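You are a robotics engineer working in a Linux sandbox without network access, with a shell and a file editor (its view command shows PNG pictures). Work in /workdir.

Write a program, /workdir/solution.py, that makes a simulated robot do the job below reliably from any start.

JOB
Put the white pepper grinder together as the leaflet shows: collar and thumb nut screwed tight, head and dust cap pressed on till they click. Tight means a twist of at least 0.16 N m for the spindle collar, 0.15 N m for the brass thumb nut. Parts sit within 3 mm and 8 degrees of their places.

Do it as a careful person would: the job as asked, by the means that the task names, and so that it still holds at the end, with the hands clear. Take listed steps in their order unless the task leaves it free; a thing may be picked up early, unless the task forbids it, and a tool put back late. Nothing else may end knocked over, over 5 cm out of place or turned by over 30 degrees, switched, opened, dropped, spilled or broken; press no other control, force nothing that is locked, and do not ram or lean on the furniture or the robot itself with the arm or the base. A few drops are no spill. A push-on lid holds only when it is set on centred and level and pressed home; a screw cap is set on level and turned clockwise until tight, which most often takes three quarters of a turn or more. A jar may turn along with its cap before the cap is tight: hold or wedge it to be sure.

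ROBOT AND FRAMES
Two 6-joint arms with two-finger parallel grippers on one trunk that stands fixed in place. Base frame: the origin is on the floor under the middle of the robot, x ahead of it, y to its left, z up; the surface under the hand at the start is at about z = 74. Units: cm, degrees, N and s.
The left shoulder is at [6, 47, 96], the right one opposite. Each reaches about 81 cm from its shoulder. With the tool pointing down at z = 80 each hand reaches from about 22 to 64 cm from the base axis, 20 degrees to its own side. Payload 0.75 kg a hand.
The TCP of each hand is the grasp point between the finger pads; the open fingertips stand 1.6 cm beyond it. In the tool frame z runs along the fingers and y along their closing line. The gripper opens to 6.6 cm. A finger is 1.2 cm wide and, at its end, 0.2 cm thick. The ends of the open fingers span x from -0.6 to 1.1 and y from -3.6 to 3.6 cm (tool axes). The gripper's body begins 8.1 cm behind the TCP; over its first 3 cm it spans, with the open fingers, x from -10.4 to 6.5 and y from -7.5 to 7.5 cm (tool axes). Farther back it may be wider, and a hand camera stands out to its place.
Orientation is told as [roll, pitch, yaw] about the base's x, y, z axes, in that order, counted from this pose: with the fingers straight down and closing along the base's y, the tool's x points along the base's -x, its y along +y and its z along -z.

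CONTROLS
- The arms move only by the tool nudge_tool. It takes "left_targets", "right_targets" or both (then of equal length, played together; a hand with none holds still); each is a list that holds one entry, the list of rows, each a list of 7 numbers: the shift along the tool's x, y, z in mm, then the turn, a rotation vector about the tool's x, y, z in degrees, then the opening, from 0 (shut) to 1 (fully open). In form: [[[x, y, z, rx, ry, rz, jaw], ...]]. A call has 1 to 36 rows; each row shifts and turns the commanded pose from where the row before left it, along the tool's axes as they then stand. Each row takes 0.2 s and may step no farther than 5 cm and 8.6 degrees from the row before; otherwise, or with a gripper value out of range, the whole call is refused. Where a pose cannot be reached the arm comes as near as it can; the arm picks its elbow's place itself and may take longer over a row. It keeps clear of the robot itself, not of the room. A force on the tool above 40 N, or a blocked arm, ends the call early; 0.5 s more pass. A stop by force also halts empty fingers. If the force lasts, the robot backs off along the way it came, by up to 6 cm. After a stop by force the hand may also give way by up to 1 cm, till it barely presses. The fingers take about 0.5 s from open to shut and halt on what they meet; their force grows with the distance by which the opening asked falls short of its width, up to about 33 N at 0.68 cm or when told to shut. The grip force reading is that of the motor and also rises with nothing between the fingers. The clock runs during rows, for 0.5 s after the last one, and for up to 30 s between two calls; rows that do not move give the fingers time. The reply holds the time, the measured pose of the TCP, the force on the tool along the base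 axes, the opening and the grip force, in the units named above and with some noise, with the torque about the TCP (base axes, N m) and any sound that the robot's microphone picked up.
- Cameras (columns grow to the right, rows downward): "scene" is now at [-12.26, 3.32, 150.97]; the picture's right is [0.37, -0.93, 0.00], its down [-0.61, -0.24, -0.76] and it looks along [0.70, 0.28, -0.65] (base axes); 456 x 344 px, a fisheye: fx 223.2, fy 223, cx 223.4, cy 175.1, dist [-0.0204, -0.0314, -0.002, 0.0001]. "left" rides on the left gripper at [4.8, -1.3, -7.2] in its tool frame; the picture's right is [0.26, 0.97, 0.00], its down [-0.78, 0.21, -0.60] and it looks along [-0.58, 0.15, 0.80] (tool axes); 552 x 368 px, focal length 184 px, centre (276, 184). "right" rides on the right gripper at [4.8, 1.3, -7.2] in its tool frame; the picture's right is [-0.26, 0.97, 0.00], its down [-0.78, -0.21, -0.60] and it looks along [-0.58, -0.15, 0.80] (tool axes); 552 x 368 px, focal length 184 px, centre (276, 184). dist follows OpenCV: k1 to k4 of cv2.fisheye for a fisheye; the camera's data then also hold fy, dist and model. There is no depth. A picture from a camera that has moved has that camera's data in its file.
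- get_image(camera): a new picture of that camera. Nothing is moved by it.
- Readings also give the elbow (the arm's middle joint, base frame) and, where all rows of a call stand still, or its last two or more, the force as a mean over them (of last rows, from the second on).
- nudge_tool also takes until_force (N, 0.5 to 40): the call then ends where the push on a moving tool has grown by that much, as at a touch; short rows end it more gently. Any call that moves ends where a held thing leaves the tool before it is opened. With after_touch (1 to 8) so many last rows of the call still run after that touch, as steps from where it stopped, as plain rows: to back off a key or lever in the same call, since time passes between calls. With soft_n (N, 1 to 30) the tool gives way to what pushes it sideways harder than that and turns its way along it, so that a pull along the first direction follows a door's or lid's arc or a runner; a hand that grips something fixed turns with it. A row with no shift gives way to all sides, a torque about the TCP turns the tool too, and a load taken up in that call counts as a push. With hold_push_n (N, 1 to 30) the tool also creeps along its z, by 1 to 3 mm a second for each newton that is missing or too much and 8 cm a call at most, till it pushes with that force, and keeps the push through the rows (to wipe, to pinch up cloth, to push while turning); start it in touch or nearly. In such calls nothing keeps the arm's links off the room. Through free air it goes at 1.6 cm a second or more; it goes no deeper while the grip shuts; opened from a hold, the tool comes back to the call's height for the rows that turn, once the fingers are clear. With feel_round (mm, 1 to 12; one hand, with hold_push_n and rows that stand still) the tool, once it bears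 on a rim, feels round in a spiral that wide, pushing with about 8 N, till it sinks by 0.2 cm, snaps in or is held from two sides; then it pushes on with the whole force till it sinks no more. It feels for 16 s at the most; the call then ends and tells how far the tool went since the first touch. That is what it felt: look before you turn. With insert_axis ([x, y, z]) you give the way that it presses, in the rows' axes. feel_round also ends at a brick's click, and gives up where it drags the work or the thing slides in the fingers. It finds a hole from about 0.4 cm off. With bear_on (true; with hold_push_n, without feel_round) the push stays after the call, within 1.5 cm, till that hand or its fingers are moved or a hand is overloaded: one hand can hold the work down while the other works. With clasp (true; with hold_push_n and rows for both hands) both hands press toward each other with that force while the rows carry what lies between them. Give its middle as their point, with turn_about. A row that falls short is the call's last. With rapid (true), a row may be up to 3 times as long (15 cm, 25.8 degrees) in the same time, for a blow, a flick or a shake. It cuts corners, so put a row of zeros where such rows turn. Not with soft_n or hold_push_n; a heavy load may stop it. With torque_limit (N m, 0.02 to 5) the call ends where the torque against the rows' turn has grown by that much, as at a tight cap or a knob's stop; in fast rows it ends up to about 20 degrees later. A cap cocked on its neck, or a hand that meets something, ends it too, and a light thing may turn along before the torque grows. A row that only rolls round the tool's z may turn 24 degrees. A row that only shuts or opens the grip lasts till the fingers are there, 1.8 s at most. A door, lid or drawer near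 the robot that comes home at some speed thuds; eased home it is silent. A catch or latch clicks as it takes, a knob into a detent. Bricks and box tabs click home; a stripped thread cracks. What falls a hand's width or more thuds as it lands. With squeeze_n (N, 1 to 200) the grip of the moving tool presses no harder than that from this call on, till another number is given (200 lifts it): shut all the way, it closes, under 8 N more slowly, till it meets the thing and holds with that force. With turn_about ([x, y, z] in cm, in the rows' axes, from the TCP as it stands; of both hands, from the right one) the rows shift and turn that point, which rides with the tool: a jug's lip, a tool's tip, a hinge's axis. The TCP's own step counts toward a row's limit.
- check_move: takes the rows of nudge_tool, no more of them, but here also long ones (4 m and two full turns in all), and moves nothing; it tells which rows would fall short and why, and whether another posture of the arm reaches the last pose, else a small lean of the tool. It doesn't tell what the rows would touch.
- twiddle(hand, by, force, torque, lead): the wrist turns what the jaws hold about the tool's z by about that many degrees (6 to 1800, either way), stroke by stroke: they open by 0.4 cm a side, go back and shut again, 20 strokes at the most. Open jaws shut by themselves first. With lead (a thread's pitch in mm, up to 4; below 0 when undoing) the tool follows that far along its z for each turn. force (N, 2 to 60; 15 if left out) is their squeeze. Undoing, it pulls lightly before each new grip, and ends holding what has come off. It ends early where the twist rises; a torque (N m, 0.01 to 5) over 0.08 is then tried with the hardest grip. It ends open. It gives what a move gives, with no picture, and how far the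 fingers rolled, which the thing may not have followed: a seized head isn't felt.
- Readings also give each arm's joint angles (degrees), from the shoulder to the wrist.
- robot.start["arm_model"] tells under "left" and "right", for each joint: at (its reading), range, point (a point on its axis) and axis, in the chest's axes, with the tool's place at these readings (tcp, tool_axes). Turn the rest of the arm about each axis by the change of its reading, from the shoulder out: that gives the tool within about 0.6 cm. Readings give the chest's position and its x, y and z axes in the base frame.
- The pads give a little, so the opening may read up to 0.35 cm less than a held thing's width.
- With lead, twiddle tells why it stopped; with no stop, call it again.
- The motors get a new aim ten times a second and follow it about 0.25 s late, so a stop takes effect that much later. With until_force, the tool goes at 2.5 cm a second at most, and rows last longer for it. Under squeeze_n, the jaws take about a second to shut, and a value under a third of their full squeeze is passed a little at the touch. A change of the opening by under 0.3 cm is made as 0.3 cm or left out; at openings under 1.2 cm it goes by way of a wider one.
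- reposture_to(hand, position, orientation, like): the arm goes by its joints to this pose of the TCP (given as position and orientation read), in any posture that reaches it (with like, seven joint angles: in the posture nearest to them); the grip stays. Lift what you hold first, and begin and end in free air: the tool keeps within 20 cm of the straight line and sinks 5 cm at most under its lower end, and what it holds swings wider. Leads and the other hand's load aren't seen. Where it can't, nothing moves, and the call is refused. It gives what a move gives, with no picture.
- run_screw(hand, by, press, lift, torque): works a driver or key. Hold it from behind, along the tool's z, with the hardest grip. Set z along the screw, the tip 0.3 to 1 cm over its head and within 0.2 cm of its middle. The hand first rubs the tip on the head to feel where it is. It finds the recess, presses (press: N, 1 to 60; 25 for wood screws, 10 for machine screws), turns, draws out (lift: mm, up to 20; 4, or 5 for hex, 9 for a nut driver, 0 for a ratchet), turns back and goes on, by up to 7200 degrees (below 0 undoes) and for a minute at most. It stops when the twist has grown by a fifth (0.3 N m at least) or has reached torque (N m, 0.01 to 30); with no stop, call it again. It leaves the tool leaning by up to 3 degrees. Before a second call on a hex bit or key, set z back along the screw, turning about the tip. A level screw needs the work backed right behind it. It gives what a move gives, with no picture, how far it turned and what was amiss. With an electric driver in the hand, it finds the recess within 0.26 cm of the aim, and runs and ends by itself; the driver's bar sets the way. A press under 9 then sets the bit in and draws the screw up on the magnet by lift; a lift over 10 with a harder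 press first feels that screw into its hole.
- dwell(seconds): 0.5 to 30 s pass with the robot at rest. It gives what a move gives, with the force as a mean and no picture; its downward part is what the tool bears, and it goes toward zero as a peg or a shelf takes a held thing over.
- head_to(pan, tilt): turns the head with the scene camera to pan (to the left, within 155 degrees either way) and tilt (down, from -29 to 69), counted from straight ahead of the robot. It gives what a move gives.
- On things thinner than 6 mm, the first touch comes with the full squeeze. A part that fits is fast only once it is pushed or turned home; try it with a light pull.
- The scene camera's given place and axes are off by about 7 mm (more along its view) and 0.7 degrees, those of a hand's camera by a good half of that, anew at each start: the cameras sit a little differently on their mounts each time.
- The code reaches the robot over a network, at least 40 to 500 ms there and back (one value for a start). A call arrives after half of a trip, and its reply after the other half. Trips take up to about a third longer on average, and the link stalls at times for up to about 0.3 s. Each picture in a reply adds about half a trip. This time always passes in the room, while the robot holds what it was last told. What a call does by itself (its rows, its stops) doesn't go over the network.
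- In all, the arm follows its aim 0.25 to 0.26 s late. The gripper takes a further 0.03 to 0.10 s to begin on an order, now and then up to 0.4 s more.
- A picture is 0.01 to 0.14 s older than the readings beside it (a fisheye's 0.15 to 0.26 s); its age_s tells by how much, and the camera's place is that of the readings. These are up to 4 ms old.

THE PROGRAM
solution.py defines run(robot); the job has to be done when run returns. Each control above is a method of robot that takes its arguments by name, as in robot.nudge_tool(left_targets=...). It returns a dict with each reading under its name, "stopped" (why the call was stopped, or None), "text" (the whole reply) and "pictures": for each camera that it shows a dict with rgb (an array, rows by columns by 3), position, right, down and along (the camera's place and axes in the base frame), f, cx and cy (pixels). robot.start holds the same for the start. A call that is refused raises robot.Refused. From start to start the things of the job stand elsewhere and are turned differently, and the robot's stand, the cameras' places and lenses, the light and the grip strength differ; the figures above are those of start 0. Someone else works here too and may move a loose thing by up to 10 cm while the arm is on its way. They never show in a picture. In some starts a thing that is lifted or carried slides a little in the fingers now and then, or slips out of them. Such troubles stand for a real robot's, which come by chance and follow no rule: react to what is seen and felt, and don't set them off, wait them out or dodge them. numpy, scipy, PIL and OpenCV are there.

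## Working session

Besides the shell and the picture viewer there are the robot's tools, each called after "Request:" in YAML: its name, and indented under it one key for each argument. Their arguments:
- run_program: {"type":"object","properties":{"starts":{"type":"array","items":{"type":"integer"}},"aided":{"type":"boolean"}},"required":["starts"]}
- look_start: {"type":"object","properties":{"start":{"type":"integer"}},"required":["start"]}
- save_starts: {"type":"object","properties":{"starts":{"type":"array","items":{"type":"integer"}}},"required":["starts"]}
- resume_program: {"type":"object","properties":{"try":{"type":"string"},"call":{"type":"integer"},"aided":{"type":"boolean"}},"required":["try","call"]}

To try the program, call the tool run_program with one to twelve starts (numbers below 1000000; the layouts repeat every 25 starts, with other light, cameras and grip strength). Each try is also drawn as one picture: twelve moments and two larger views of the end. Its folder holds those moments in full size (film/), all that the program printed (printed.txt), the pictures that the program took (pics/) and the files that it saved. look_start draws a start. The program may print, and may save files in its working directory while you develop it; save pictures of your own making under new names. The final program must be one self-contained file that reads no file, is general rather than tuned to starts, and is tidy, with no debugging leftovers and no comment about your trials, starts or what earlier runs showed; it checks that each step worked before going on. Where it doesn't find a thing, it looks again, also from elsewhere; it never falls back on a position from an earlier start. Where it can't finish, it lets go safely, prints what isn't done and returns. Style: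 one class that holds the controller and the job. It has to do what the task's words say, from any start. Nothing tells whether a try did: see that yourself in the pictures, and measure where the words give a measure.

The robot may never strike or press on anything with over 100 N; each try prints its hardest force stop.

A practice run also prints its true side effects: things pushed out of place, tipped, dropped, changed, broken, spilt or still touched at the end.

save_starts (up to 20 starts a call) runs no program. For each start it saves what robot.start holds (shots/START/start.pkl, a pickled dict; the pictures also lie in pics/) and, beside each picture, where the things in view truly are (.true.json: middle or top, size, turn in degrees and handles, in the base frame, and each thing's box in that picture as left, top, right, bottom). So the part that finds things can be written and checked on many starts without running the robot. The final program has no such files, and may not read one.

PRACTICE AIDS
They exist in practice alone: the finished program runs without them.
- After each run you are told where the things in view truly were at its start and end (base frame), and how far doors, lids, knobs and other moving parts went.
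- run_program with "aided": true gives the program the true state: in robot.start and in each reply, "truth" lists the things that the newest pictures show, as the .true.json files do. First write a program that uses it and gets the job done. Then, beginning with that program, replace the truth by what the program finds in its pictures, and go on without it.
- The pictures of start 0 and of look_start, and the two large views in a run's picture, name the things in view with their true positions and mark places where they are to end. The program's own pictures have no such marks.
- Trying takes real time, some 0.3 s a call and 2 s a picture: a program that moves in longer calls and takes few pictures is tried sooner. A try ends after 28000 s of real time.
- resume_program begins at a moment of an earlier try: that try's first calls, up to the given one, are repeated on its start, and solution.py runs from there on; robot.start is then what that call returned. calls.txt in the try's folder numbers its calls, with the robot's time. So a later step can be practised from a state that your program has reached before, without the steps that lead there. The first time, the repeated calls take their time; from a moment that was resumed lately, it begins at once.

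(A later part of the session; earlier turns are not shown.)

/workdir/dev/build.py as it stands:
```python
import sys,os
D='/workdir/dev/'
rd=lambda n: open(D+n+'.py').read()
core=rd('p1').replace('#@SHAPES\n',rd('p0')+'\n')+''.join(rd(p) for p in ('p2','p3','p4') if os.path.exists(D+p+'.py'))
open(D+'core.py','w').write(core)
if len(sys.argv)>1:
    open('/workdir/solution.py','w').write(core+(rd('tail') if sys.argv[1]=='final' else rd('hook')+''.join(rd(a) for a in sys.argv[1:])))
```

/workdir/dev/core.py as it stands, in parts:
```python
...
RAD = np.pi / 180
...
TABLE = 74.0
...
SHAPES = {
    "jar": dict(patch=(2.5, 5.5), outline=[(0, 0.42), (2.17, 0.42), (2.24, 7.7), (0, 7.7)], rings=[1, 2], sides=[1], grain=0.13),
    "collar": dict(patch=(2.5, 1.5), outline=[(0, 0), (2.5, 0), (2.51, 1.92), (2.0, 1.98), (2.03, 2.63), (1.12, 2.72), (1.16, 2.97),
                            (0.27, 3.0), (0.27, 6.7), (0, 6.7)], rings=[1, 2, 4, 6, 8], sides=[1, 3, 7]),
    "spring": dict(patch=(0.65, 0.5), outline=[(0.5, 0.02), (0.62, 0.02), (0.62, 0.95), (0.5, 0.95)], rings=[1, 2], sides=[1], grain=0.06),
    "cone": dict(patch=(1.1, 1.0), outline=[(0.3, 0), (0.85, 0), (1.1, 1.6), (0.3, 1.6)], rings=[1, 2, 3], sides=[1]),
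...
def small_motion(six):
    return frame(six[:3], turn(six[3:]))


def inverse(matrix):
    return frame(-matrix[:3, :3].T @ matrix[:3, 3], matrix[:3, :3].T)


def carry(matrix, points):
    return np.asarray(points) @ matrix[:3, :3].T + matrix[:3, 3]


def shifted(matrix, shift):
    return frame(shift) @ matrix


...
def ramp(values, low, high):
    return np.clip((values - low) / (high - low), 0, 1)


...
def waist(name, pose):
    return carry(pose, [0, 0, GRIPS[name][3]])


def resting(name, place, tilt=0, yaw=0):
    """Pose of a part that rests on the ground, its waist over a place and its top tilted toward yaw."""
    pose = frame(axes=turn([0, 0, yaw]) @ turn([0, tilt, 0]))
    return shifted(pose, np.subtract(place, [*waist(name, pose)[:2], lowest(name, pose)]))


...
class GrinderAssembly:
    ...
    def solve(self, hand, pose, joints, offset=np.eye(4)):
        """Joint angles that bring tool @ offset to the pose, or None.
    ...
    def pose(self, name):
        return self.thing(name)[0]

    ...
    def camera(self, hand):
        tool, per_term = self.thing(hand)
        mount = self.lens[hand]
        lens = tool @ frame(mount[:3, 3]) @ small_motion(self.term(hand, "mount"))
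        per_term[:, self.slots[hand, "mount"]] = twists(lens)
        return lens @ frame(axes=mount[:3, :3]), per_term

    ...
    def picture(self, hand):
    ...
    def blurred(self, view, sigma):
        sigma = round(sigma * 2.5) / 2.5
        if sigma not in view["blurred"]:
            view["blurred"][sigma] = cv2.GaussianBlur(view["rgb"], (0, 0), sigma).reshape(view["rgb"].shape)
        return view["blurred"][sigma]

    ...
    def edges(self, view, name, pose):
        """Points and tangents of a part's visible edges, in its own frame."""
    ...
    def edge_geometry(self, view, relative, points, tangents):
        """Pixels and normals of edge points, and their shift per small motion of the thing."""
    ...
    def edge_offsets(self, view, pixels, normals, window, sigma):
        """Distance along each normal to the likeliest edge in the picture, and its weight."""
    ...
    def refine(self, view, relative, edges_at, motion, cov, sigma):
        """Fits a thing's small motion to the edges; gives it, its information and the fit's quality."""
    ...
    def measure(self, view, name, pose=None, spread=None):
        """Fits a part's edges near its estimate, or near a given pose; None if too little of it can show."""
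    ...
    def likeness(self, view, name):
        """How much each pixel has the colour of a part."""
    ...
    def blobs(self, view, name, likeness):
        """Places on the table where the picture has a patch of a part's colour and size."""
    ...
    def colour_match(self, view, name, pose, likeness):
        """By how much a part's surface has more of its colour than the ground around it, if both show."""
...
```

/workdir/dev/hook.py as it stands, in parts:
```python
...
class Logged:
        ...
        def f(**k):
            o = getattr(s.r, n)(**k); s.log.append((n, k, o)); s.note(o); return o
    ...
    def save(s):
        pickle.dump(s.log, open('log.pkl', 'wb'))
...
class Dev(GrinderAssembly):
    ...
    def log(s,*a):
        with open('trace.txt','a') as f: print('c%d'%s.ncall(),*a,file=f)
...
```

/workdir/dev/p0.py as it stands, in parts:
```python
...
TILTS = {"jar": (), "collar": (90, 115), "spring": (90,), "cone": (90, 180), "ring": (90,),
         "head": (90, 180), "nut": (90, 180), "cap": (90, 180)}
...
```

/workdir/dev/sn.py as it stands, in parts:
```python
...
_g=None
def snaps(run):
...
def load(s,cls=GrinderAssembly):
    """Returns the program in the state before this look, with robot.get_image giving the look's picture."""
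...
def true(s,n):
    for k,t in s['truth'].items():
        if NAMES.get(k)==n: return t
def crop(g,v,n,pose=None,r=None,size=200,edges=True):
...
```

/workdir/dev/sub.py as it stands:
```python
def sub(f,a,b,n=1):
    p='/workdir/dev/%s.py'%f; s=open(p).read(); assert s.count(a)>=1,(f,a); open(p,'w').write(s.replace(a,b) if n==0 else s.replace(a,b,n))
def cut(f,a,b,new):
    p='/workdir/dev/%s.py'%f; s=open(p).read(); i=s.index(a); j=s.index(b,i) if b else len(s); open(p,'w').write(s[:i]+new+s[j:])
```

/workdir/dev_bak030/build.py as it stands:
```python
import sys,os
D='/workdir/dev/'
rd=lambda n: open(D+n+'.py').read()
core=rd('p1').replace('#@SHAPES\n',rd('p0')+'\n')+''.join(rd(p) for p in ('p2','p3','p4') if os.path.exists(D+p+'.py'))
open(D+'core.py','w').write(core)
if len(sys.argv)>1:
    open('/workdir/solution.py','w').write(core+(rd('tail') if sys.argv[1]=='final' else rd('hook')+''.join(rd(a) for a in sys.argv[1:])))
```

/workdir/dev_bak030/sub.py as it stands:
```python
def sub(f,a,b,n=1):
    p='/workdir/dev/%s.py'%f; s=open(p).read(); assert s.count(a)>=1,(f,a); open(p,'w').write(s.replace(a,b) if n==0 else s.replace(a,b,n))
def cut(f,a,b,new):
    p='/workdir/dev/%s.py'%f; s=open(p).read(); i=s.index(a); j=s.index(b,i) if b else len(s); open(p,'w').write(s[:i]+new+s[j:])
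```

```bash
cd /workdir; t(){ awk -v a=$2 -v b=$3 '{c=substr($1,2)+0} c>=a&&c<=b' runs/$1/trace.txt | grep -v "${4:-XXX}" | sed 's/array//g; s/  */ /g' | cut -c1-170; }; t 033_start154 465 476 "look"; t 033_start154 1000 1153 "look\|grip" | head -12; echo; t 033_start157 395 810 "look\|grip\|spot"; echo; t 033_start161 30 63 | head -12; python dev/slides.py 033 | cut -c1-900
```

```text
c465 === DEMO nut
c465 grip ('right', 'nut') [15.71 20. ]
c467 grip ('right', 'nut') [15.69 20. ]
c474 take right nut True 2.34 33.0 [ 55.74 -33.09 74.4 ] (([ 55.6, -33.1, 74.4]), 0)
c475 EVENT nudge_tool ['right_targets'] ['stopped in row 10 (right hand): the held thing left the tool; the commanded pose is now the measured one'] [3.3, -1.1, 1.1] [1.1
c475 released nut tilt 0 (([ 55.5, -33.7, 74.4]), 0, 95.0, 75.9)
c1006 released spring tilt 2 (([33.3, 18.6, 74. ]), 5, 66.0, 75.1)
c1019 take left spring True 1.09 32.8 [33.18 18.48 73.99] (([33.2, 18.4, 74. ]), 0)
c1024 === DEMO collar
c1036 take left collar True 4.88 32.8 [51.51 15.35 74.41] (([51.5, 15.1, 74.5]), 0)
c1047 released collar tilt 1 (([33.5, 18.4, 74. ]), 0, 81.0, 80.7)
c1069 state collar tilt 0 [33.45 18.51 75.02] (([33.5, 18.4, 74. ]), 0, 81.0, 80.7)
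c1079 take left collar True 4.88 33.0 [33.37 18.45 74.03] (([33.4, 18.3, 74. ]), 0)
c1088 released collar tilt 84 (([34.7, 17.1, 73. ]), 86, 46.0, 80.4)
c1109 state collar tilt 90 [33.04 18.96 76.51] (([36.6, 16. , 71.4]), 116, 30.0, 79.9)
c1118 take left collar True 4.52 31.9 [32.34 19.68 76.51] (([36.4, 15.4, 71.3]), 116)
c1129 released collar tilt 5 (([34. , 18. , 75.1]), 31, 62.0, 84.2)
c1137 take left collar False 6.6 0.1 [33.1 19.02 74. ] (([32.2, 21.3, 74. ]), 0)

c398 released ring tilt 96 (([33.9, 18.9, 73.5]), 96, 30.0, 78.2)
c420 state ring tilt 89 [33.35 18.99 75.76] (([34.1, 18.8, 73.6]), 90, 44.0, 77.9)
c430 take left ring True 3.37 33.2 [34.1 18.21 75.73] (([34.2, 18.8, 73.6]), 90)
c431 EVENT nudge_tool ['left_targets'] ['stopped in row 7 (left hand): the held thing left the tool; the commanded pose is now the measured one'] [2.7, -2.0, 1.2] [0.3, -
c431 released ring tilt 88 (([33.5, 18.2, 73.3]), 90, 45.0, 78.2)
c438 === DEMO nut
c449 take right nut True 2.29 33.0 [ 53.25 -31.42 74.41] (([ 54.3, -31.2, 74.4]), 0)
c460 released nut tilt 1 (([ 34.3, -18.7, 74. ]), 0, 68.0, 75.5)
c482 state nut tilt 0 [ 33.36 -18.71 74.6 ] (([ 34.3, -18.7, 74. ]), 0, 68.0, 75.5)
c492 take right nut True 2.19 33.6 [ 33.37 -18.72 74. ] (([ 34.4, -18.7, 74. ]), 0)
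c493 EVENT nudge_tool ['right_targets'] ['stopped in row 6 (right hand): the held thing left the tool; the commanded pose is now the measured one'] [0.7, -0.2, -0.1] [1.3
c493 released nut tilt 0 (([ 34.3, -18.5, 74. ]), 0, 66.0, 75.5)
c500 === DEMO cap
c510 take right cap True 5.06 32.6 [ 57.81 -22.63 74.39] (([ 58.7, -22.6, 74.4]), 0)
c522 released cap tilt 1 (([ 34.1, -18.5, 74. ]), 0, 112.0, 77.1)
c544 state cap tilt 0 [ 33.19 -18.45 75.49] (([ 34.1, -18.4, 74. ]), 0, 112.0, 77.1)
c555 take right cap True 5.05 33.6 [ 33.11 -18.36 74. ] (([ 34. , -18.4, 74. ]), 0)
c562 released cap tilt 83 (([ 34.2, -18.9, 74.5]), 83, 132.0, 81.8)
c583 state cap tilt 90 [ 33.12 -19.06 76.6 ] (([ 38.9, -14.7, 74. ]), 180, 157.0, 77.1)
c597 take right cap False 6.6 0.2 [ 32.07 -20.13 76.6 ] (([ 38.9, -14.7, 74. ]), 180)
c604 === DEMO head
c613 take right head True 4.86 32.9 [ 49.45 -22.91 74.38] (([ 50.3, -22.8, 74.4]), 0)
c625 released head tilt 1 (([ 34. , -18.5, 74. ]), 1, 105.0, 77.7)
c647 state head tilt 0 [ 33.06 -18.59 75.3 ] (([ 34. , -18.5, 74. ]), 0, 105.0, 77.6)
c657 take right head True 4.82 32.1 [ 33.07 -18.61 74. ] (([ 34. , -18.4, 74. ]), 0)
c665 released head tilt 84 (([ 34.6, -18.5, 74.4]), 85, 133.0, 81.6)
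c686 state head tilt 90 [ 33.3 -19.08 76.52] (([ 36.1, -16.6, 73.3]), 123, 149.0, 81.2)
c699 take right head False 6.6 0.1 [ 32.4 -20.03 76.52] (([33.2, -7.2, 73.8]), 90)
c707 === DEMO spring
c719 take left spring True 1.15 33.5 [53.18 29.8 74.39] (([53.7, 29.7, 74.5]), 0)
c726 released spring tilt 4 (([34.2, 17.9, 77.4]), 1, 66.0, 78.4)
c748 state spring tilt 0 [33.74 17.84 74.5 ] (([33. , 14.8, 74. ]), 0, -155.0, 75.0)
c758 take left spring False 2.9 0.1 [33.74 17.84 74. ] (([33. , 14.8, 74. ]), 0)
c765 === DEMO collar
c775 take left collar True 4.87 33.5 [51.09 21.55 74.4 ] (([51.7, 21.4, 74.4]), 0)
c782 released collar tilt 4 (([34.4, 18.1, 76.7]), 8, 76.0, 84.2)
c804 state collar tilt 0 [34.02 18.08 75. ] (([29.4, 16.4, 71.1]), 116, 128.0, 80.2)
c809 take left collar False 6.59 0.0 [34.02 18.08 74. ] (([29.4, 16.4, 71.1]), 116)

c30 look left v7 jar 0.45/1
c39 look left v8 head 0.54/1 jar 0.58/4
c41 look left v9 jar 0.53/1
c43 === DEMO cone
c43 grip ('left', 'cone') [-11.37 20. ]
c45 look left v10 cone 0.77/0 ring 0.60/1
c45 grip ('left', 'cone') [-11.35 20. ]
c47 look left v11 !cone 0.01/0 ring 0.56/0
c47 take left cone False 3.76 0.1 [62.39 35.69 74.4 ] (([54. , 35.2, 74.4]), 0)
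c47 released cone tilt 0 (([54. , 35.2, 74.4]), 0, 66.0, 76.0)
c48 grip ('left', 'cone') [-11.35 20. ]
c50 look left v12 !cone 0.01/2 ring 0.57/0
033_start154 21 c396 burr d[ 0.3 -0.2 -0.4] way 1 tilt 180>97; c475 LEFT; c475 nut d[-2.  -0.3 -5.2] way 5 tilt 0>0; c543 cap d[-0.2  0.3 -0.6] way 2 tilt 0>84; c586 cap d[-0.1  0.3 -0.6] way 1 tilt 92>176; c627 cap d[-0.2  0.3 -0.6] way 2 tilt 180>96; c671 cap d[-0.1  0.3 -0.6] way 1 tilt 90>6; c692 cap d[-0.3 -0.3  0. ] way 26 tilt 0>0; c707 head d[0.2 0.5 0. ] way 18 tilt 0>1; c753 head d[-0.1  0.3 -0.6] way 2 tilt 0>84; c793 head d[-0.1  0.3 -0.6] way 2 tilt 90>174; c877 head d[-0.1  0.3 -0.5] way 1 tilt 90>6
033_start157 23 c100 burr d[ 0.  -1.3  0. ] way 2 tilt 0>84; c141 burr d[-0.  -1.2  0.1] way 2 tilt 90>174; c182 burr d[-0.1 -1.2  0.1] way 3 tilt 179>96; c225 burr d[-0.1 -1.3 -0.1] way 2 tilt 90>4; c267 burr d[-0.1  0.4 -0.4] way 26 tilt 0>1; c311 burr d[-0.  -1.2  0.1] way 2 tilt 0>84; c351 burr d[-0.1 -1.2  0.1] way 2 tilt 90>174; c392 burr d[-0.  -1.3  0.1] way 2 tilt 180>96; c431 LEFT; c431 burr d[-2.  -1.  -1.7] way 3 tilt 90>90; c451 nut d[-0.5 -0.9 -0.1] way 24 tilt 0>1; c493 LEFT; c493 nut d[-2.2  0.1 -1.9] way 3 tilt 0>0; c513 cap d[-0.3 -0.3  0. ] way 25 tilt 0>1; c558 cap d[ 0.4 -0.8  1.2] way 2 tilt 0>83; c660 head d[ 0.3 -0.8  1.1] way 6 tilt 0>84
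033_start161 24 c126 burr d[-0.2 -0.4 -0.1] way 1 tilt 1>84; c166 burr d[-0.1 -0.5 -0.2] way 2 tilt 90>174; c207 burr d[-0.1 -0.4 -0.1] way 2 tilt 179>97; c250 burr d[-0.1 -0.5 -0.1] way 2 tilt 90>7; c345 nut d[-0.2  2.  -0.1] way 3 tilt 0>84; c385 nut d[-0.1  2.  -0.1] way 3 tilt 90>174; c469 nut d[-0.3  2.1 -0.1] way 3 tilt 90>6; c551 cap d[-0.2  1.9 -0.2] way 2 tilt 0>84; c592 cap d[-0.1  1.9  0. ] way 3 tilt 90>174; c633 cap d[-0.2  2.  -0.1] way 2 tilt 180>96; c675 cap d[-0.3  1.8 -0.1] way 3 tilt 91>6; c757 head d[-0.3  1.9 -0.1] way 2 tilt 0>84; c838 head d[-0.2  2.  -0.1] way 2 tilt 180>96; c879 head d[-0.2  1.8 -0.1] way 2 tilt 90>6; c959 spring d[-0.2 -0.5 -0.1] way 2 tilt 1>83; c1000 spring d[0.2 0.4 0. ] way 1 tilt 91>6; c1091 collar d[-0.1 -0.4 -0.1] way 2 tilt 0>84
```

```bash
cd /workdir/dev
cat > gal.py <<'E'
from sn import *
RUNS=['032_start150','033_start154','033_start157','033_start161']
def galleries():
    out=[]
    for r in RUNS:
        S=[s for s in snaps(r) if s['tag']]
        for i in range(0,len(S),8):
            G=S[i:i+8]; n=G[0]['tag']; t=true(G[-1],n); g=load(G[-1]); P=g.pose(n)
            ok=np.linalg.norm(waist(n,P)[:2]-t['centre'][:2])<(1.5 if n!='collar' or t['tilt']<10 else 0) and abs(np.arccos(P[2,2])/RAD-t['tilt'])<15
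            out.append(dict(run=r,name=n,snaps=G,tilt=t['tilt'],ok=ok,centre=np.array(t['centre']),yaw=np.arctan2(P[1,2],P[0,2])/RAD))
    return out
E
cat > /tmp/a.py <<'E'
from gal import *
import core
Gs=galleries()
for n in SHAPES: print(n,[(G['run'][-3:],G['tilt'],int(G['ok'])) for G in Gs if G['name']==n])
def views(n):
    V=[]
    for G in Gs:
        if G['name']==n and G['ok']:
            for s in G['snaps'][:3]:
                g=load(s); v=g.picture(s['hand']); f=g.measure(v,n)
                if f: V.append((g,v,f['pose']))
    return V
def lsq(n,free):
    V=views(n)[:45]
    for it in range(4):
        H=np.zeros((len(free),)*2); b=np.zeros(len(free)); Q=[]
        O=np.array(SHAPES[n]['outline'],float); so=V[0][0].solid
        for k,(g,v,P) in enumerate(V):
            rel=inverse(g.camera(v['hand'])[0])@P
            m,_,_,q=g.refine(v,rel,lambda m:g.edges(v,n,P@small_motion(m)),np.zeros(6),np.diag(np.square([.05,.05,.05,2,2,0])),.8); P=P@small_motion(m); V[k]=(g,v,P); Q.append(q)
            X,T=g.edges(v,n,P); rel=inverse(g.camera(v['hand'])[0])@P
            px,nr,sl=g.edge_geometry(v,rel,X,T); off,w=g.edge_offsets(v,px,nr,3,.8)
            R=np.hypot(X[:,0],X[:,1]); J=np.zeros((len(X),len(free)))
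            for j,(c,ax) in enumerate(free):
                share=np.zeros(len(X))
                for cc in c:
                    on=(abs(R-O[cc,0])<1e-3)&(abs(X[:,2]-O[cc,1])<1e-3); share[on]=1
                    for a,bb in ((cc,cc+1),(cc,cc-1)):
                        if min(a,bb) in SHAPES[n]['sides'] and ax==0:
                            u=(X[:,2]-O[bb,1])/(O[a,1]-O[bb,1]); on=(u>1e-3)&(u<.999)&(abs(T[:,2])>.3); share[on]+=u[on]
                d=np.c_[X[:,:2]/R[:,None],0*R] if ax==0 else np.tile([0,0,1.],(len(X),1)); J[:,j]=share*(sl[:,:3]*d).sum(1)
            A=sl[:,:5]; Pm=np.linalg.inv(A.T@(A*w[:,None])+np.diag([1/.1**2]*3+[1/2**2]*2)); JA=J.T@(A*w[:,None])
            H+=J.T@(J*w[:,None])-JA@Pm@JA.T; b+=J.T@(off*w)-JA@Pm@(A.T@(off*w))
        d=np.linalg.solve(H+100*np.eye(len(free)),b)*1.3
        for (c,ax),x in zip(free,d): O[list(c),ax]+=x
        SHAPES[n]['outline']=[tuple(x) for x in O.round(3)]; setsolid(so,n)
        print(n,'q %.3f'%np.mean(Q),O.round(2).tolist() if it==3 else '')
def setsolid(so,n):
    corners=[(r if r else -1,z+.5) for r,z in SHAPES[n]['outline']]; so[n]=cv2.erode(cv2.fillPoly(np.zeros((550,150),np.uint8),[np.int32(np.round(np.multiply(corners,50)))],1),np.ones((3,3),np.uint8))
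import sn
SHAPES['cone'].update(outline=[(0.43,0),(0.83,0),(1.04,0.75),(1.08,1.6),(0.3,1.6),(0.3,0.5),(0.43,0.5)],rings=[0,1,3,4],sides=[1,2]); setsolid(sn._g['solid'],'cone')
lsq('cone',[((0,6),0),((1,),0),((2,),0),((4,5),0),((3,4),1)])
SHAPES['cap'].update(outline=[(2.38,0),(2.6,0),(2.6,3.02),(0,3.02),(0,2.8),(2.38,2.8)],rings=[0,1,2,5]); setsolid(sn._g['solid'],'cap')
lsq('cap',[((0,5),0),((4,5),1),((2,3),1)])
lsq('nut',[((0,6),0),((2,),1),((3,),0),((3,4),1)])
lsq('ring',[((0,),0),((3,),0),((2,3),1)])
lsq('head',[((0,),0),((5,6),0),((3,),0),((4,),0),((4,5),1)])
E
PYTHONPATH=$PYTHONPATH:/workdir/dev python /tmp/a.py
```

```text
jar []
collar [('150', 4, 1), ('150', 90, 0), ('154', 0, 1), ('154', 116, 0), ('157', 116, 0), ('161', 0, 1), ('161', 115, 0)]
spring [('150', 90, 0), ('154', 0, 1), ('154', 90, 1), ('157', 0, 0), ('161', 0, 1), ('161', 90, 1)]
cone [('150', 0, 1), ('150', 90, 1), ('150', 180, 1), ('150', 180, 1), ('154', 0, 1), ('154', 90, 1), ('154', 180, 1), ('154', 73, 1), ('157', 0, 1), ('157', 90, 1), ('157', 180, 1), ('157', 90, 1)]
ring [('150', 0, 1), ('150', 90, 1), ('150', 146, 0), ('150', 0, 0), ('154', 0, 1), ('154', 90, 1), ('154', 176, 1), ('154', 90, 1), ('157', 0, 1), ('157', 90, 1), ('157', 180, 1), ('157', 90, 1), ('161', 0, 1), ('161', 90, 1), ('161', 180, 1), ('161', 90, 1)]
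head [('150', 0, 1), ('150', 90, 1), ('150', 180, 1), ('150', 90, 1), ('154', 0, 1), ('154', 90, 1), ('154', 180, 1), ('154', 90, 1), ('157', 0, 1), ('157', 123, 0), ('161', 0, 1), ('161', 90, 1), ('161', 180, 1), ('161', 90, 1)]
nut [('150', 0, 1), ('150', 90, 1), ('150', 180, 1), ('150', 90, 1), ('157', 0, 1), ('161', 0, 1), ('161', 90, 1), ('161', 180, 1), ('161', 90, 1)]
cap [('150', 0, 1), ('150', 90, 1), ('150', 180, 1), ('150', 90, 1), ('154', 0, 1), ('154', 90, 1), ('154', 180, 1), ('154', 90, 1), ('157', 0, 1), ('157', 180, 0), ('161', 0, 1), ('161', 90, 1), ('161', 180, 1), ('161', 90, 1)]
cone q 0.656 
cone q 0.712 
cone q 0.721 
cone q 0.725 [[0.43, 0.0], [0.85, 0.0], [1.1, 0.75], [1.08, 1.6], [0.31, 1.6], [0.31, 0.5], [0.43, 0.5]]
cap q 0.658 
cap q 0.586 
cap q 0.557 
cap q 0.579 [[2.41, 0.0], [2.6, 0.0], [2.6, 2.99], [0.0, 2.99], [0.0, 3.08], [2.41, 3.08]]
nut q 0.581 
nut q 0.617 
nut q 0.625 
nut q 0.637 [[0.34, 0.03], [1.22, 0.03], [1.23, 1.15], [0.91, 1.51], [0.0, 1.51], [0.0, 1.1], [0.34, 1.1]]
ring q 0.526 
ring q 0.572 
ring q 0.598 
ring q 0.603 [[1.33, 0.0], [1.75, 0.0], [1.75, 2.21], [1.32, 2.21]]
head q 0.573 
head q 0.641 
head q 0.651 
head q 0.653 [[2.18, 0.0], [2.48, 0.0], [2.52, 2.52], [2.29, 2.6], [2.2, 3.53], [1.34, 3.56], [1.34, 3.2], [2.0, 3.2]]
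```

```bash
cd /workdir/dev; python - <<'E'
from sub import sub,cut
sub('p0','outline=[(0.3, 0), (0.85, 0), (1.1, 1.6), (0.3, 1.6)], rings=[1, 2, 3], sides=[1])','outline=[(0.43, 0), (0.85, 0), (1.1, 0.75), (1.08, 1.6), (0.31, 1.6), (0.31, 0.5), (0.43, 0.5)], rings=[0, 1, 3, 4], sides=[1, 2])')
sub('p0','outline=[(2.3, 0), (2.6, 0), (2.6, 3.02), (0, 3.02), (0, 2.7), (2.3, 2.7)], rings=[0, 1, 2]','outline=[(2.41, 0), (2.6, 0), (2.6, 3.02), (0, 3.02), (0, 2.85), (2.41, 2.85)], rings=[0, 1, 2, 5]')
sub('p0','outline=[(0.3, 0.03), (1.22, 0.03), (1.23, 1.08), (0.9, 1.52), (0, 1.52), (0, 1.1), (0.3, 1.1)]','outline=[(0.34, 0.03), (1.22, 0.03), (1.23, 1.13), (0.9, 1.52), (0, 1.52), (0, 1.1), (0.34, 1.1)]')
sub('p0','outline=[(1.2, 0), (1.75, 0), (1.75, 2.2), (1.28, 2.2)]','outline=[(1.32, 0), (1.75, 0), (1.75, 2.2), (1.32, 2.2)]')
sub('p0','outline=[(2.1, 0), (2.48, 0), (2.52, 2.52), (2.24, 2.6), (2.2, 3.57), (1.31, 3.6), (1.31, 3.2), (2.0, 3.2)]','outline=[(2.18, 0), (2.48, 0), (2.52, 2.52), (2.27, 2.6), (2.2, 3.55), (1.33, 3.58), (1.33, 3.2), (2.0, 3.2)]')
E
cat > /tmp/a.py <<'E'
from gal import *
Gs=galleries(); ims=[]
def add(n,run,tilt,idx,k=0):
    G=[G for G in Gs if G['name']==n and G['run'].endswith(run) and abs(G['tilt']-tilt)<10][k]
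    for i in idx:
        s=G['snaps'][i]; g=load(s); v=g.picture(s['hand']); f=G['ok'] and g.measure(v,n); ims.append(crop(g,v,n,f['pose'] if f else None,edges=False,r=None if G['ok'] else 9))
add('ring','157',0,(0,1,3)); add('ring','157',180,(0,1,3)); add('ring','161',90,(0,1,3)); add('ring','161',90,(0,1,3),1)
add('spring','154',0,(0,1,6)); add('spring','154',90,(0,1,6)); add('spring','161',0,(0,1,6)); add('spring','161',90,(0,1,6)); add('collar','154',116,(0,1,6)); add('collar','150',90,(0,1,6))
save(ims,6)
E
PYTHONPATH=$PYTHONPATH:/workdir/dev python /tmp/a.py
```

```text
(no output)
```

View /tmp/m.png

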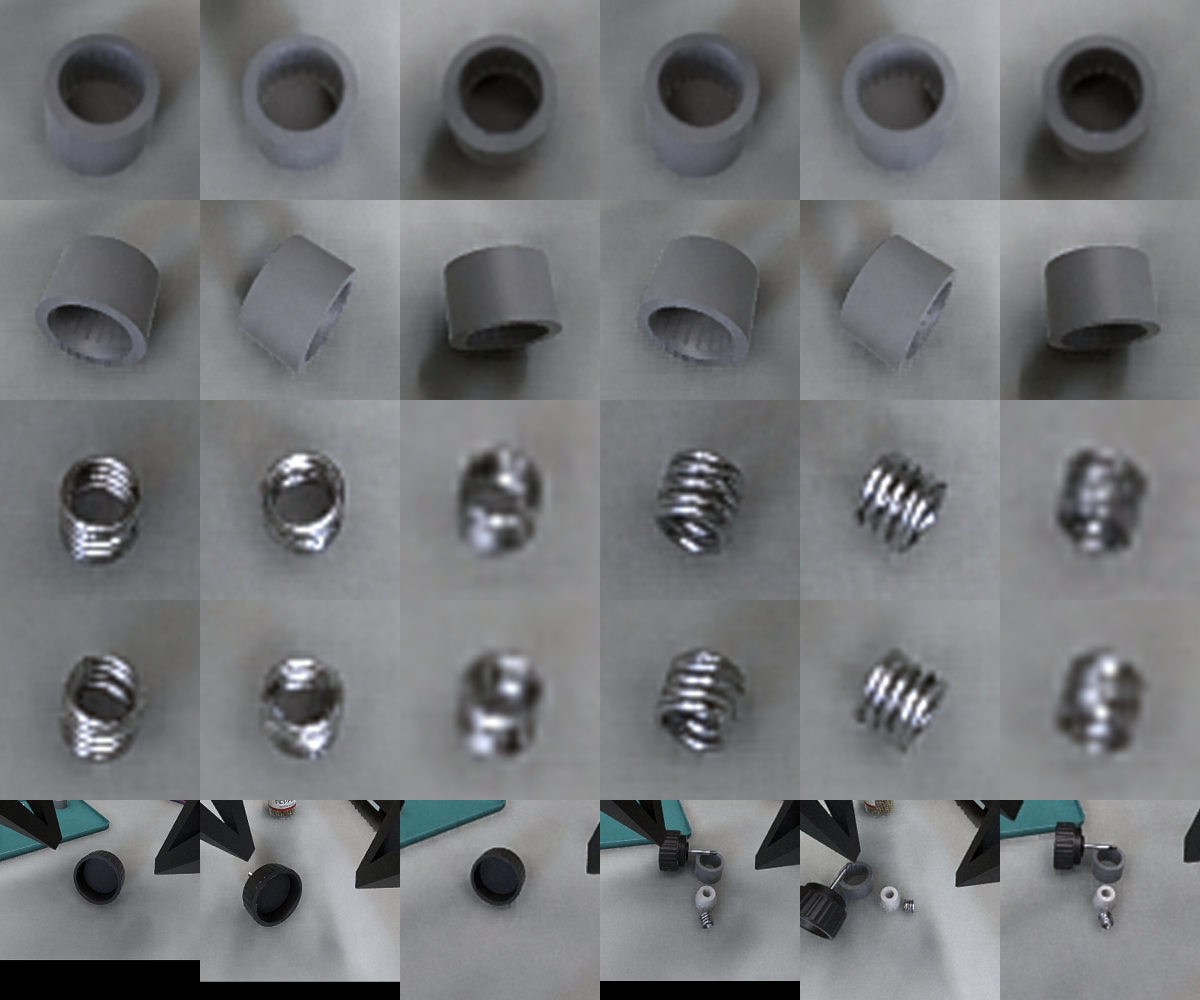

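```bash
cd /workdir/dev; cat > /tmp/a.py <<'E'
from gal import *
Gs=galleries(); OUT=[]; part=int(sys.argv[1])
def postures(name):
    return [(t,y) for t in (0,*TILTS[name]) for y in (range(0,180 if name in('ring','spring') else 360,30) if t%180 else [0])]
for gi,G in enumerate(Gs):
    n=G['name']
    if gi%2!=part or not(G['ok'] or (n=='collar' and G['tilt']>80)): continue
    rec=dict(name=n,run=G['run'],tilt=G['tilt'],yaw=G['yaw'],views=[])
    for k in (0,1,2,5,6,7):
        s=G['snaps'][k]; g=load(s); v=g.picture(s['hand']); like=g.likeness(v,n); B=g.blobs(v,n,like); eye=g.camera(v['hand'])[0][:3,3]
        d=np.linalg.norm(B[:,:2]-G['centre'][:2],axis=1) if len(B) else [9]
        rank=int(np.argmin(d)); R=[]
        if min(d)<(3 if n=='collar' else 2):
          for t,y in postures(n):
            P=resting(n,[0,0,TABLE],t,y); z=carry(P,[0,0,SHAPES[n]['patch'][1]]); p=eye+(B[rank]-eye)*(z[2]-eye[2])/(B[rank][2]-eye[2]); P=shifted(P,p-z)
            sl=.2+.2*SHAPES[n]['patch'][0]; f=g.measure(v,n,P,[.08,sl,sl,12,3,0] if t%180 else [sl,sl,.05,.5,.5,0])
            if f: R.append((t,y,f['quality'],len(g.edges(v,n,f['pose'])[0]),g.colour_match(v,n,f['pose'],like),np.arctan2(f['pose'][1,2],f['pose'][0,2])/RAD,*waist(n,f['pose'])[:2]))
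        rec['views'].append((k,rank,min(d),np.array(R)))
    OUT.append(rec)
pickle.dump(OUT,open('/tmp/cls%d.pkl'%part,'wb'))
E
export PYTHONPATH=$PYTHONPATH:/workdir/dev OMP_NUM_THREADS=1 OPENBLAS_NUM_THREADS=1; python build.py; time (python /tmp/a.py 0 & sleep 3; python /tmp/a.py 1; wait)
cat > /tmp/b.py <<'E'
import pickle,numpy as np
O=sorted(sum([pickle.load(open('/tmp/cls%d.pkl'%i,'rb')) for i in (0,1)],[]),key=lambda r:(r['name'],r['tilt']))
def right(r,row):
    t=r['tilt']; t=0 if t<30 or (t>150 and r['name']=='ring') else 180 if t>150 else 115 if t>105 else 90
    if row[0]!=t: return False
    if t%180==0 or r['name']=='collar': return True
    m=180 if r['name'] in('ring','spring') else 360
    return abs((row[5]-r['yaw']+m/2)%m-m/2)<25
for label,fn in (('q',lambda R:R[:,2]),('q*c',lambda R:R[:,2]*R[:,4]),('ev.3',lambda R:(R[:,2]-.3)*R[:,3]),('ev.4',lambda R:(R[:,2]-.4)*R[:,3]),('q sqrtN',lambda R:R[:,2]*R[:,3]**.4)):
    print(label)
    for n in sorted({r['name'] for r in O}):
        row=''
        for r in O:
            if r['name']==n: row+=' %d:'%r['tilt']+''.join('-' if not len(R) else '.' if right(r,R[fn(R).argmax()]) else {0:'U',90:'L',115:'S',180:'D'}[R[fn(R).argmax(),0]] for k,rank,d,R in r['views'])
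        print('  ',n,row)
E
python /tmp/b.py
```

```text
q
   cap  0:-.--.. 0:------ 0:-.--.. 0:-.--.. 90:-.--LL 90:-.-... 90:-.--LL 90:-.--.. 90:-.--LL 90:-.--.. 180:UUUU.. 180:.UUUUU 180:.U.UUU
   collar  0:...... 0:...... 4:------ 90:...... 115:...... 116:...... 116:......
   cone  0:..L... 0:...... 0:...... 73:.L.LU. 90:....L. 90:....LL 90:...... 90:....L. 180:.-.... 180:...... 180:...... 180:.-..LL
   head  0:...... 0:------ 0:...... 0:...... 90:...... 90:...... 90:...... 90:...... 90:...... 90:...... 180:...... 180:...... 180:......
   nut  0:...... 0:...... 0:...... 90:...... 90:...... 90:...... 90:...... 180:...... 180:......
   ring  0:------ 0:...... 0:.-.... 0:...... 90:.-.... 90:.-.... 90:.-.... 90:.-.... 90:---.-- 90:.-.... 90:.-.... 176:.-.... 180:...... 180:......
   spring  0:LL.LLL 0:....L. 90:...... 90:.-.U..
q*c
   cap  0:-.--.. 0:------ 0:-.--.. 0:-L--.. 90:-L--LL 90:-.-L.. 90:-L--LL 90:-.--.. 90:-L--LL 90:-.--.. 180:L.UULL 180:U.UULL 180:LUUULL
   collar  0:...... 0:...... 4:------ 90:S....S 115:...... 116:...... 116:......
   cone  0:..L... 0:..L... 0:..L... 73:LLLLDL 90:..L.D. 90:.LL.LU 90:.D..DU 90:.LLLL. 180:.-L... 180:..L... 180:..L... 180:.-L...
   head  0:...... 0:------ 0:...... 0:...... 90:...... 90:...... 90:...... 90:...... 90:...... 90:...... 180:...... 180:...... 180:......
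   nut  0:...... 0:...... 0:...D.. 90:...... 90:...... 90:...... 90:...... 180:...... 180:......
   ring  0:------ 0:.L.L.. 0:.-.L.. 0:.L.L.. 90:.-.U.. 90:.-.U.. 90:.-.U.. 90:L-.L.. 90:---L-- 90:.-.L.. 90:.-.... 176:.-.L.. 180:.L.L.. 180:.L.L..
   spring  0:LL.LLL 0:...LLL 90:.....L 90:.-LULL
ev.3
   cap  0:-.--.. 0:------ 0:-.--.. 0:-.--.. 90:-.--.. 90:-.-.LL 90:-.--L. 90:-L--LL 90:-.--.. 90:-.--L. 180:...... 180:...... 180:.U..U.
   collar  0:...... 0:...... 4:------ 90:...... 115:...... 116:...... 116:......
   cone  0:..L... 0:...... 0:...... 73:.L.L.. 90:..L.L. 90:....LL 90:...... 90:....L. 180:.-.... 180:...... 180:...... 180:.-..LL
   head  0:...... 0:------ 0:...... 0:...... 90:...... 90:...... 90:...... 90:...... 90:...... 90:...... 180:...... 180:...... 180:......
   nut  0:...... 0:...... 0:...... 90:...... 90:....L. 90:...... 90:...... 180:...... 180:......
   ring  0:------ 0:...... 0:.-.... 0:...... 90:.-.... 90:.-.... 90:.-.... 90:.-.... 90:---.-- 90:.-.... 90:.-.... 176:.-.... 180:...... 180:......
   spring  0:LLLLLL 0:LL.LL. 90:...... 90:.-.U..
ev.4
   cap  0:-.--.. 0:------ 0:-.--.. 0:-.--.. 90:-.--LL 90:-.-.LL 90:-.--LL 90:-L--.L 90:-.--LL 90:-.--.. 180:...... 180:..UUUU 180:.U.UU.
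   collar  0:...... 0:...... 4:------ 90:...... 115:...... 116:...... 116:......
   cone  0:..L... 0:...... 0:...... 73:.L.LU. 90:..L.L. 90:....LL 90:.U.... 90:....L. 180:.-.... 180:...... 180:...... 180:.-..LL
   head  0:...... 0:------ 0:...... 0:...... 90:...... 90:...... 90:...... 90:...... 90:...... 90:...... 180:...... 180:...... 180:......
   nut  0:...... 0:...... 0:...... 90:...... 90:...... 90:...... 90:...... 180:...... 180:......
   ring  0:------ 0:...... 0:.-.... 0:...... 90:.-.... 90:.-.... 90:.-.... 90:.-.... 90:---L-- 90:.-.... 90:.-.... 176:.-.... 180:...... 180:......
   spring  0:LLLLLL 0:.L.LL. 90:...... 90:.-.U..
q sqrtN
   cap  0:-.--.. 0:------ 0:-.--.. 0:-.--.. 90:-.--.. 90:-.-.LL 90:-.--LL 90:-L--.L 90:-.--LL 90:-.--L. 180:...... 180:..UU.. 180:.U.U..
   collar  0:...... 0:...... 4:------ 90:...... 115:...... 116:...... 116:......
   cone  0:..L... 0:...... 0:...... 73:.L.L.. 90:..L.L. 90:....LL 90:...... 90:....L. 180:.-.... 180:...... 180:...... 180:.-..LL
   head  0:...... 0:------ 0:...... 0:...... 90:...... 90:...... 90:...... 90:...... 90:...... 90:...... 180:...... 180:...... 180:......
   nut  0:...... 0:...... 0:...... 90:...... 90:....L. 90:...... 90:...... 180:...... 180:......
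   ring  0:------ 0:...... 0:.-.... 0:...... 90:.-.... 90:.-.... 90:.-.... 90:.-.... 90:---.-- 90:.-.... 90:.-.... 176:.-.... 180:...... 180:......
   spring  0:LLLLLL 0:LL.LL. 90:...... 90:.-.U..
real	8m13.631s
user	15m34.834s
sys	0m18.525s
```

```bash
cd /workdir/dev; cat > /tmp/a.py <<'E'
from gal import *
Gs=galleries(); ims=[]
def edge(g,v):
    soft=np.log(g.blurred(v,0.8).mean(2)+10); fine=soft-cv2.GaussianBlur(soft,(0,0),2.5)
    return ramp(np.sqrt(cv2.GaussianBlur(fine**2,(0,0),1.5)),.008,.025)
for n,run,tilt,k in (('cap','150',0,6),('cap','154',90,6),('cap','161',0,0),('ring','161',90,1),('spring','161',90,6)):
    G=[G for G in Gs if G['name']==n and G['run'].endswith(run) and abs(G['tilt']-tilt)<10][0]
    s=G['snaps'][k]; g=load(s); v=g.picture(s['hand'])
    for im in (v['rgb'][...,::-1],np.dstack([g.likeness(v,n)*255]*3),np.dstack([edge(g,v)*255]*3)): ims.append(cv2.resize(im.clip(0,255).astype('u1')[::-1,::-1][90:,60:500],None,fx=.9,fy=.9,interpolation=cv2.INTER_AREA))
save(ims,3)
E
PYTHONPATH=$PYTHONPATH:/workdir/dev python /tmp/a.py
```

```text
(no output)
```

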